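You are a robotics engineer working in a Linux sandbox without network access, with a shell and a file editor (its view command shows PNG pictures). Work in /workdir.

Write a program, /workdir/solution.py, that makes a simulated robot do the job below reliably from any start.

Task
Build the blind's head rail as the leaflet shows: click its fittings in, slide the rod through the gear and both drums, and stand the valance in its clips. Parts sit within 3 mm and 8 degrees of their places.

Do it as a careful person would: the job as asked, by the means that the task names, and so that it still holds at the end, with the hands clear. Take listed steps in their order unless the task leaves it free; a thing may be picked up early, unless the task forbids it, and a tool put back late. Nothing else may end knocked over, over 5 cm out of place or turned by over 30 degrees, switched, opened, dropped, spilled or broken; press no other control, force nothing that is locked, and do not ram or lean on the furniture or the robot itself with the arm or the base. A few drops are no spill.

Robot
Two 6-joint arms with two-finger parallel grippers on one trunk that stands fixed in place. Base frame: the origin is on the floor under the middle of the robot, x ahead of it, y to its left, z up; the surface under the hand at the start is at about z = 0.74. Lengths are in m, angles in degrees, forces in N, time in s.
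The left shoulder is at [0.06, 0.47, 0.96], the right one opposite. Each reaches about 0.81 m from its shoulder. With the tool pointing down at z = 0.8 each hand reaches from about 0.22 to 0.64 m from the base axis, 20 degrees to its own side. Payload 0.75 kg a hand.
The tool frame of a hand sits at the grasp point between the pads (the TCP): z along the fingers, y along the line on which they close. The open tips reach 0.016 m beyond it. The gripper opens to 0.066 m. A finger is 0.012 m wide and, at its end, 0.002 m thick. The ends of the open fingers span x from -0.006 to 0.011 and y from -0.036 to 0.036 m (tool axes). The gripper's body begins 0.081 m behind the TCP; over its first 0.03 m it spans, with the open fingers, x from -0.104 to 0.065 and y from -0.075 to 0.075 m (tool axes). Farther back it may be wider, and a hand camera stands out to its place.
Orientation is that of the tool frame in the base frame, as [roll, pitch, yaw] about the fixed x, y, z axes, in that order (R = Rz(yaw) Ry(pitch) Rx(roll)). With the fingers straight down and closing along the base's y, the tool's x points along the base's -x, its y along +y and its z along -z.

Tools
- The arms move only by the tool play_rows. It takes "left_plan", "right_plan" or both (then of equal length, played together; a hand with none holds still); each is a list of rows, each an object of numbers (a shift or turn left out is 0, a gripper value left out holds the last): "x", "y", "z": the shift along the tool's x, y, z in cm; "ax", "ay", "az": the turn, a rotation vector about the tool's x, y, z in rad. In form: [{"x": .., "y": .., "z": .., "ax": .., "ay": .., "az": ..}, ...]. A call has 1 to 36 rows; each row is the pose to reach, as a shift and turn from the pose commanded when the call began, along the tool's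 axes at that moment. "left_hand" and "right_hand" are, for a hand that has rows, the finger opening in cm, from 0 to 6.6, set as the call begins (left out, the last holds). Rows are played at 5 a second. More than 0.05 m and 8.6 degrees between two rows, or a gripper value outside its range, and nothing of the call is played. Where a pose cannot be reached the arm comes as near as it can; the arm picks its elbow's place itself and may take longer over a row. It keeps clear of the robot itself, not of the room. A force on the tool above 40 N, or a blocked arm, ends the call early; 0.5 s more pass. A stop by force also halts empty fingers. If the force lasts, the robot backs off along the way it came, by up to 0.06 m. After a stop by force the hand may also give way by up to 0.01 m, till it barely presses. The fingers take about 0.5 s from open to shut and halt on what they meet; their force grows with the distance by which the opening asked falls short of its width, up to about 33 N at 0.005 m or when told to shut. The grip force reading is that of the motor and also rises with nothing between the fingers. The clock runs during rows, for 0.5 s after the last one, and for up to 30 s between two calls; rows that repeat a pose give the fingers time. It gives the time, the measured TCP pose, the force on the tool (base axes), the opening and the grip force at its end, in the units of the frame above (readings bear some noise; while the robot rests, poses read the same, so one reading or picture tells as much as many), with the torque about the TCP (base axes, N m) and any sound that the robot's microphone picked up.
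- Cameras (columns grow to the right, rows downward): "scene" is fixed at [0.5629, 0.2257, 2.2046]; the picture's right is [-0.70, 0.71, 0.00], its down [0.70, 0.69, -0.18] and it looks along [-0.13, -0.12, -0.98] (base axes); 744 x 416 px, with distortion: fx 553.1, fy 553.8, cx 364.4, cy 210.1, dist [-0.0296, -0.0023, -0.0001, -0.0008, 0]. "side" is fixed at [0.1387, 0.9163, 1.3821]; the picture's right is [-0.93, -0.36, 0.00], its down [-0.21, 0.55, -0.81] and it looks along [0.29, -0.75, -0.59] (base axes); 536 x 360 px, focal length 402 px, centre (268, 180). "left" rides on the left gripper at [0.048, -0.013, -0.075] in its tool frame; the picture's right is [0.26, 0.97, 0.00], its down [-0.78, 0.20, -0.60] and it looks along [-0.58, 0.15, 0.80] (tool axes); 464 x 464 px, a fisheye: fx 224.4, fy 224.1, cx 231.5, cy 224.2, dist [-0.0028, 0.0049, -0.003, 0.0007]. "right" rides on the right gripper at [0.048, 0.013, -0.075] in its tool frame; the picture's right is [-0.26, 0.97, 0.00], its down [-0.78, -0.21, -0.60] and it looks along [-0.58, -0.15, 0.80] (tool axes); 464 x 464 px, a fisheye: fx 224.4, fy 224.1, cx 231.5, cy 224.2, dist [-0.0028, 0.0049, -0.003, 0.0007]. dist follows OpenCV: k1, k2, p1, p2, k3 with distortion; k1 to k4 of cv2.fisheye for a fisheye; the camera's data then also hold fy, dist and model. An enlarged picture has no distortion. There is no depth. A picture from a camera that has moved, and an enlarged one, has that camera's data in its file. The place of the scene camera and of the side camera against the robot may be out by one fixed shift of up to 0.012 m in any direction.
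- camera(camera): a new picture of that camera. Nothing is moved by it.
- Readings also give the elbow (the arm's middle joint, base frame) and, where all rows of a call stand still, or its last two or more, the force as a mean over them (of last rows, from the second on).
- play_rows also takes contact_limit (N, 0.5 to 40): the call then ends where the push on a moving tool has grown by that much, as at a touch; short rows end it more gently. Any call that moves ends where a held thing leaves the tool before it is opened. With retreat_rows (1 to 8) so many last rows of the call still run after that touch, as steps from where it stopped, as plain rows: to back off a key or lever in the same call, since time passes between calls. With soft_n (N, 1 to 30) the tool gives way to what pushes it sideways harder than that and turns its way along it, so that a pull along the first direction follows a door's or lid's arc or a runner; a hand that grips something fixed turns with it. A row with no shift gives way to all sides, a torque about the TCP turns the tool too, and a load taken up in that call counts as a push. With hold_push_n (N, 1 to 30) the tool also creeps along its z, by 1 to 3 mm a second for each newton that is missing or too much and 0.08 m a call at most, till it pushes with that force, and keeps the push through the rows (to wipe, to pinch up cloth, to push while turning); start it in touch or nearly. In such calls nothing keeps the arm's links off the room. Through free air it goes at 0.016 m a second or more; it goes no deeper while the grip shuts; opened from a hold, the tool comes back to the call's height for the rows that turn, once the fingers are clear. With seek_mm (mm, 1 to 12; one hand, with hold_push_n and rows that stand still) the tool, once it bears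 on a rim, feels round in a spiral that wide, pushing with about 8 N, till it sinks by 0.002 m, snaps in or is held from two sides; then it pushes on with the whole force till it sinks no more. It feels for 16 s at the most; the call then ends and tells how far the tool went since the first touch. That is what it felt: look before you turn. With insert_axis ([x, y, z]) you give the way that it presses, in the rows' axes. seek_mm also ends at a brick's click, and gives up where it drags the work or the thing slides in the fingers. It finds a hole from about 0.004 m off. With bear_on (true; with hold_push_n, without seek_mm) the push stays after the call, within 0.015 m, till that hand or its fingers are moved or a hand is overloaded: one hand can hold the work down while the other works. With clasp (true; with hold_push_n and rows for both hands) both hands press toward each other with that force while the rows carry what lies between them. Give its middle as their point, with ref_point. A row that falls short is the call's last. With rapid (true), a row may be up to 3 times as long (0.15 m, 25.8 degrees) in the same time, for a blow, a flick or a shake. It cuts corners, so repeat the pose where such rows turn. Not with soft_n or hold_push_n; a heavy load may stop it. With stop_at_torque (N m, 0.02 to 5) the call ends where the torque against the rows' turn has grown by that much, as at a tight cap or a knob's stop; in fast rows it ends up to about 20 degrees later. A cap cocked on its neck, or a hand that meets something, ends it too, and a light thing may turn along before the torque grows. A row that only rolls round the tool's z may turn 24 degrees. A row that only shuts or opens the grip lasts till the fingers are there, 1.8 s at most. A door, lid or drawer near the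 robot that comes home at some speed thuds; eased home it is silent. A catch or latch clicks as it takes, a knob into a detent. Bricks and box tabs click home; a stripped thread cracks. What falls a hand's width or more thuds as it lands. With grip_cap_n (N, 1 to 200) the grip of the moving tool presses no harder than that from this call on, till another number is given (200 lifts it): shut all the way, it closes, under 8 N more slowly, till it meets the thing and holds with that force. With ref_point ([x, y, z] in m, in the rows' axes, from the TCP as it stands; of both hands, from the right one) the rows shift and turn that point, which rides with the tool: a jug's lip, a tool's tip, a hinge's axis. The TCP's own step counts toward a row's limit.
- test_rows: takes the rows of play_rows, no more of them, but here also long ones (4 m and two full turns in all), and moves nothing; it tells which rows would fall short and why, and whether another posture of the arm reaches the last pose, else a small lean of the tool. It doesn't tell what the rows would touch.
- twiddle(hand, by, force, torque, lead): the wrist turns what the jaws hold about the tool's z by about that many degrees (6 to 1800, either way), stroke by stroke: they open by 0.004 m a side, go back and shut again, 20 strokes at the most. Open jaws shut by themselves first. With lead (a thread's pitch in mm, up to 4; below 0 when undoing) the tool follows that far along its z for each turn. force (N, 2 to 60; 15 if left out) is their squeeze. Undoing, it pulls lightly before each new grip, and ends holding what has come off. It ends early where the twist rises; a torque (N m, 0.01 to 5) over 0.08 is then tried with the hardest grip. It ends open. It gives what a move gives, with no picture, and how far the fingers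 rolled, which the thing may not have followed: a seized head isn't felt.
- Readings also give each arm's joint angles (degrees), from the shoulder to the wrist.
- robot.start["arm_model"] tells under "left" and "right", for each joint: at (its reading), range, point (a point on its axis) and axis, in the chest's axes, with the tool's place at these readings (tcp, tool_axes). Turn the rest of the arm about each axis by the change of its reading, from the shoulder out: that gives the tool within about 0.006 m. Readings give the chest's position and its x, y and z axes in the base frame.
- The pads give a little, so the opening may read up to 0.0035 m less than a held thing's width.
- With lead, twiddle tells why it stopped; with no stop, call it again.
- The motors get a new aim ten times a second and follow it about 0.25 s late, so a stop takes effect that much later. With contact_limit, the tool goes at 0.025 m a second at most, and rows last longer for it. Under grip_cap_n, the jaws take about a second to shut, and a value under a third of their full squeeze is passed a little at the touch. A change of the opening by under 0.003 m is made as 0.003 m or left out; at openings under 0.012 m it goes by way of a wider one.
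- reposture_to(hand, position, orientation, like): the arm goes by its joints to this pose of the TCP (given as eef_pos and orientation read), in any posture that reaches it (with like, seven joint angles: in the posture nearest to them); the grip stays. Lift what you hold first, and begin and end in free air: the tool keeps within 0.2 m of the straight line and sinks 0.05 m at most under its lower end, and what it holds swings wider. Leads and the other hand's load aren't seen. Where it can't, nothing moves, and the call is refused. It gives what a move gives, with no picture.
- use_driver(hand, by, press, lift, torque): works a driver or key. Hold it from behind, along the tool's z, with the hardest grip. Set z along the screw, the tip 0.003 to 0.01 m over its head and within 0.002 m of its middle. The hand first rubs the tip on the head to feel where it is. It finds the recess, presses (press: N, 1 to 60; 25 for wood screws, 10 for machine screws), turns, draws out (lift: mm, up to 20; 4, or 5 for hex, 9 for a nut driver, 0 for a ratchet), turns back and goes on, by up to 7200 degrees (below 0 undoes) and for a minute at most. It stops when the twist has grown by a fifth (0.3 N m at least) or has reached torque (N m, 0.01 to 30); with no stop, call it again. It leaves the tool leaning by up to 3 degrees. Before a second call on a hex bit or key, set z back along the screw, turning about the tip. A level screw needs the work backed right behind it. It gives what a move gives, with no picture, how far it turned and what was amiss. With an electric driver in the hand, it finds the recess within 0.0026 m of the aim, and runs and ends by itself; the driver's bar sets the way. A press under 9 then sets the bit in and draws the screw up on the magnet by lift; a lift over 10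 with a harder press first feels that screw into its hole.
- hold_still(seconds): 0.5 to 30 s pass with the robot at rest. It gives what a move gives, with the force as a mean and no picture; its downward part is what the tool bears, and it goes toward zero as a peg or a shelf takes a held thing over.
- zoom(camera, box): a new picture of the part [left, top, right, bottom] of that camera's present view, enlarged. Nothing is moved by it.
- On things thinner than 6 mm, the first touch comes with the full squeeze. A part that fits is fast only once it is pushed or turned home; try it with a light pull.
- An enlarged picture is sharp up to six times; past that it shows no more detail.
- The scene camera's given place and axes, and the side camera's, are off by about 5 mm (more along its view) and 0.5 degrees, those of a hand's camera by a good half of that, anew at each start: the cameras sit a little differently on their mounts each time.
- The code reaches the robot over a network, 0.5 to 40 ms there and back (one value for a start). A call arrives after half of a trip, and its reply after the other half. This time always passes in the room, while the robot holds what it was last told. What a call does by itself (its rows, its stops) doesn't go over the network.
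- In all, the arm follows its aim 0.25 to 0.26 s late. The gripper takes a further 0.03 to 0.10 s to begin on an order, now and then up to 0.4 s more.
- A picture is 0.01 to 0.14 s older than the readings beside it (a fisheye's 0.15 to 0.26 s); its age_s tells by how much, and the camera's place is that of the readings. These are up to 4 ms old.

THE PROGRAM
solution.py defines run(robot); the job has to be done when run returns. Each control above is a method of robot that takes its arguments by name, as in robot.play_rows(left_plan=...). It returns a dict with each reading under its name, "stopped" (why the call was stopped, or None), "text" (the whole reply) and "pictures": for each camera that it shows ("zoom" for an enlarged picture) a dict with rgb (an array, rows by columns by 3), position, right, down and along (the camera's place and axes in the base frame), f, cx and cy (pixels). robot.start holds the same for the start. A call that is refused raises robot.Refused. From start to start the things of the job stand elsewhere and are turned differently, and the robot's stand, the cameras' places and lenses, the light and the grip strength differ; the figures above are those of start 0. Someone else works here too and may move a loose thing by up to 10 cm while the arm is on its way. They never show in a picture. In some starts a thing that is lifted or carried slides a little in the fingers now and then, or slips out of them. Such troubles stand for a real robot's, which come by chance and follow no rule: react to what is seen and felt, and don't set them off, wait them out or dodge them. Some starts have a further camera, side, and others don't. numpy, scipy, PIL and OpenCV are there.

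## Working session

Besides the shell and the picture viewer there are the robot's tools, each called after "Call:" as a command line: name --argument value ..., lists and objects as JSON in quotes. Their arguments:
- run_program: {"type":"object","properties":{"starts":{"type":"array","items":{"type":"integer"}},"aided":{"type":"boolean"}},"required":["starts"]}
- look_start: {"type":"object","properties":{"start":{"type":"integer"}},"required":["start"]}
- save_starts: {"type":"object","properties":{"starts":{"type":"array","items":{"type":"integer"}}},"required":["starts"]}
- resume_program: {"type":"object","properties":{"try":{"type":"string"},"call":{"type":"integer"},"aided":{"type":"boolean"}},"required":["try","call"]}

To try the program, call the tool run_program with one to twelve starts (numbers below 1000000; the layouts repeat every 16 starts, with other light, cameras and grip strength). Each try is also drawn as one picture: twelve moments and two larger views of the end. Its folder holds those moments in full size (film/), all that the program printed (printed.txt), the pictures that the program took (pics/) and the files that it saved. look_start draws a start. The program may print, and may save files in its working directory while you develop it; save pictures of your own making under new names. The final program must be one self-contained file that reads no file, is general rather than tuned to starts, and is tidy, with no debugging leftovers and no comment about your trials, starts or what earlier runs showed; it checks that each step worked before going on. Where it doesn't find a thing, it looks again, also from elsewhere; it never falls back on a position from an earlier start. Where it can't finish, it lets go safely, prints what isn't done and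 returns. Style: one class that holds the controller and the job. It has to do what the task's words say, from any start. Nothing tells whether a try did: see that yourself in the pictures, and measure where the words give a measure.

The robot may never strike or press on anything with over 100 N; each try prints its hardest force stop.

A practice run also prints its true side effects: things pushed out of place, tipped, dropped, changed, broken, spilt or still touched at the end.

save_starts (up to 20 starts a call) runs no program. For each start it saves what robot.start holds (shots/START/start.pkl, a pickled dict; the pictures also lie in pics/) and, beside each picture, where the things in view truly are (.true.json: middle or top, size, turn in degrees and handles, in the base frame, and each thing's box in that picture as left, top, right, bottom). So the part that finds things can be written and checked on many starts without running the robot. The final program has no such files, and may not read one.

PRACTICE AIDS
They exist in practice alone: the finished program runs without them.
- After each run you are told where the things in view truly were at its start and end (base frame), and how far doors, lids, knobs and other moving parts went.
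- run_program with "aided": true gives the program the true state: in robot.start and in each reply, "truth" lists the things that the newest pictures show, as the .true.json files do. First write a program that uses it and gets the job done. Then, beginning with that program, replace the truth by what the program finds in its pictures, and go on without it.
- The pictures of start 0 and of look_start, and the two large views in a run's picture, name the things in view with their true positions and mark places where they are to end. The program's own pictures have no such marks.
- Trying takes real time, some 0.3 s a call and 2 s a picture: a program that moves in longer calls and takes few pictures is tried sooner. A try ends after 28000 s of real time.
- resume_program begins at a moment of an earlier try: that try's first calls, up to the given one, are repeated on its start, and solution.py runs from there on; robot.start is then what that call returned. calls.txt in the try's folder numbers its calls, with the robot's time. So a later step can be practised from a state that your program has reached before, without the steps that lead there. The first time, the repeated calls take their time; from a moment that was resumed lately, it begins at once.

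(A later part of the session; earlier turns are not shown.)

View /workdir/v/m.png

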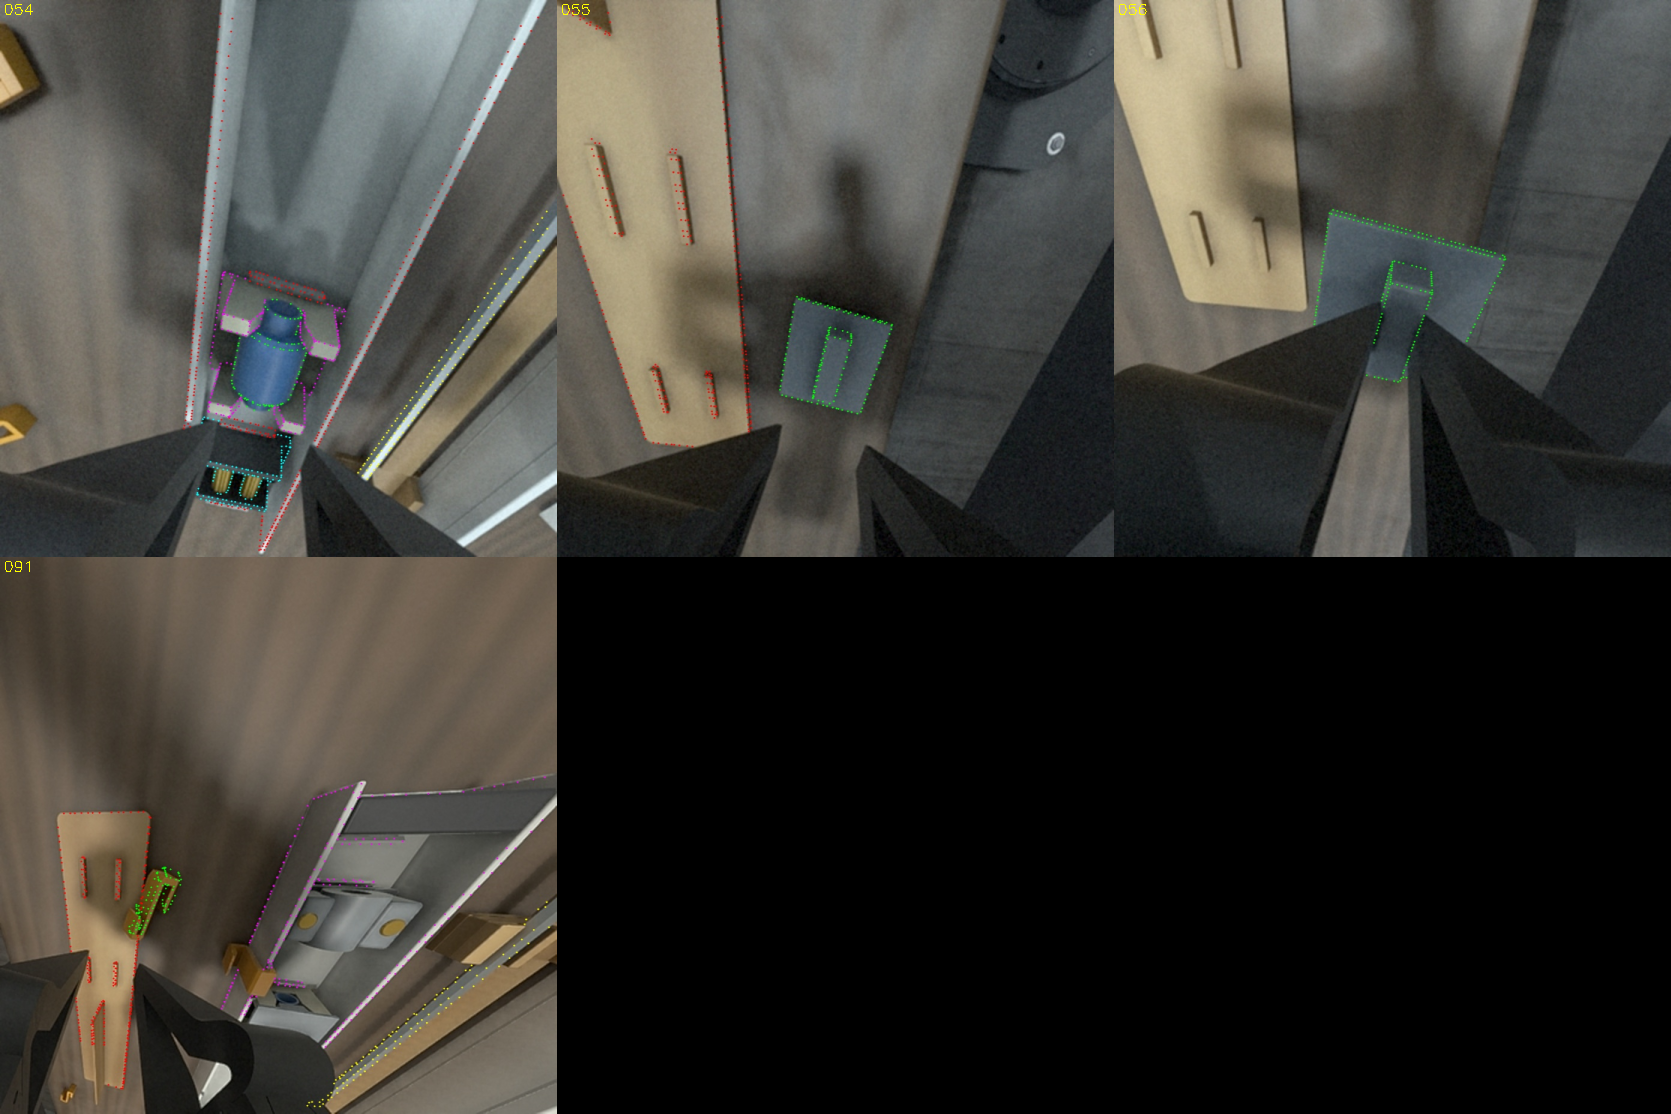

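```bash
cd /workdir && df -h . | tail -1; ls runs/021_start25/pics | sed -n '1,6p;60,64p'; cat runs/02*/calls.log | grep -i 'heard' | sort | uniq -c; grep -n -A22 -e '--- 241 ' runs/021_start24/calls.log | cut -c1-260
```

```text
/dev/vda        252G  3.0G   79G   4% /
000_left.json
000_left.png
000_right.json
000_right.png
000_scene.json
000_scene.png
109_zoom.png
119_zoom.json
119_zoom.png
121_right.json
121_right.png
     17 heard: snap
3948:--- 241 play_rows
3949-time: 515.0
3950-left_eef_pos: [0.4368, 0.1451, 0.8424]
3951-left_orientation: [-177.1, -1.4, 137.6]
3952-left_contact_force: [-1.6, 1.3, 0.7]
3953-left_wrist_torque: [0.01, -0.06, 0.01]
3954-left_grip_width: 0.0
3955-left_finger_force: 26.0
3956-left_joint angles: [39.6, 37.1, 0.0, 76.7, 3.0, 67.8, -4.0]
3957-left_elbow: [0.236, 0.324, 1.163]
3958-right_eef_pos: [0.1129, -0.6642, 1.0765]
3959-right_orientation: [179.9, 0.1, 105.0]
3960-right_contact_force: [-0.6, 0.6, -0.8]
3961-right_wrist_torque: [-0.01, -0.01, 0.07]
3962-right_grip_width: 0.066
3963-right_finger_force: 0.0
3964-right_joint angles: [-74.8, -29.8, 0.0, 114.8, 0.1, 95.1, 0.2]
3965-right_elbow: [0.0341, -0.376, 1.2498]
3966-left joints allow a turn about the tool's z of: [170.0, -180.0]
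3967-chest position: [0.0001, 0.0001, 0.96]
3968-chest axes: [[1.0, 0.0, 0.0], [0.0, 1.0, 0.0], [0.0, 0.0, 1.0]]
3969-stopped in row 20 (left hand): the held thing left the tool; the commanded pose is now the measured one
3970---- 242 reposture_to
```

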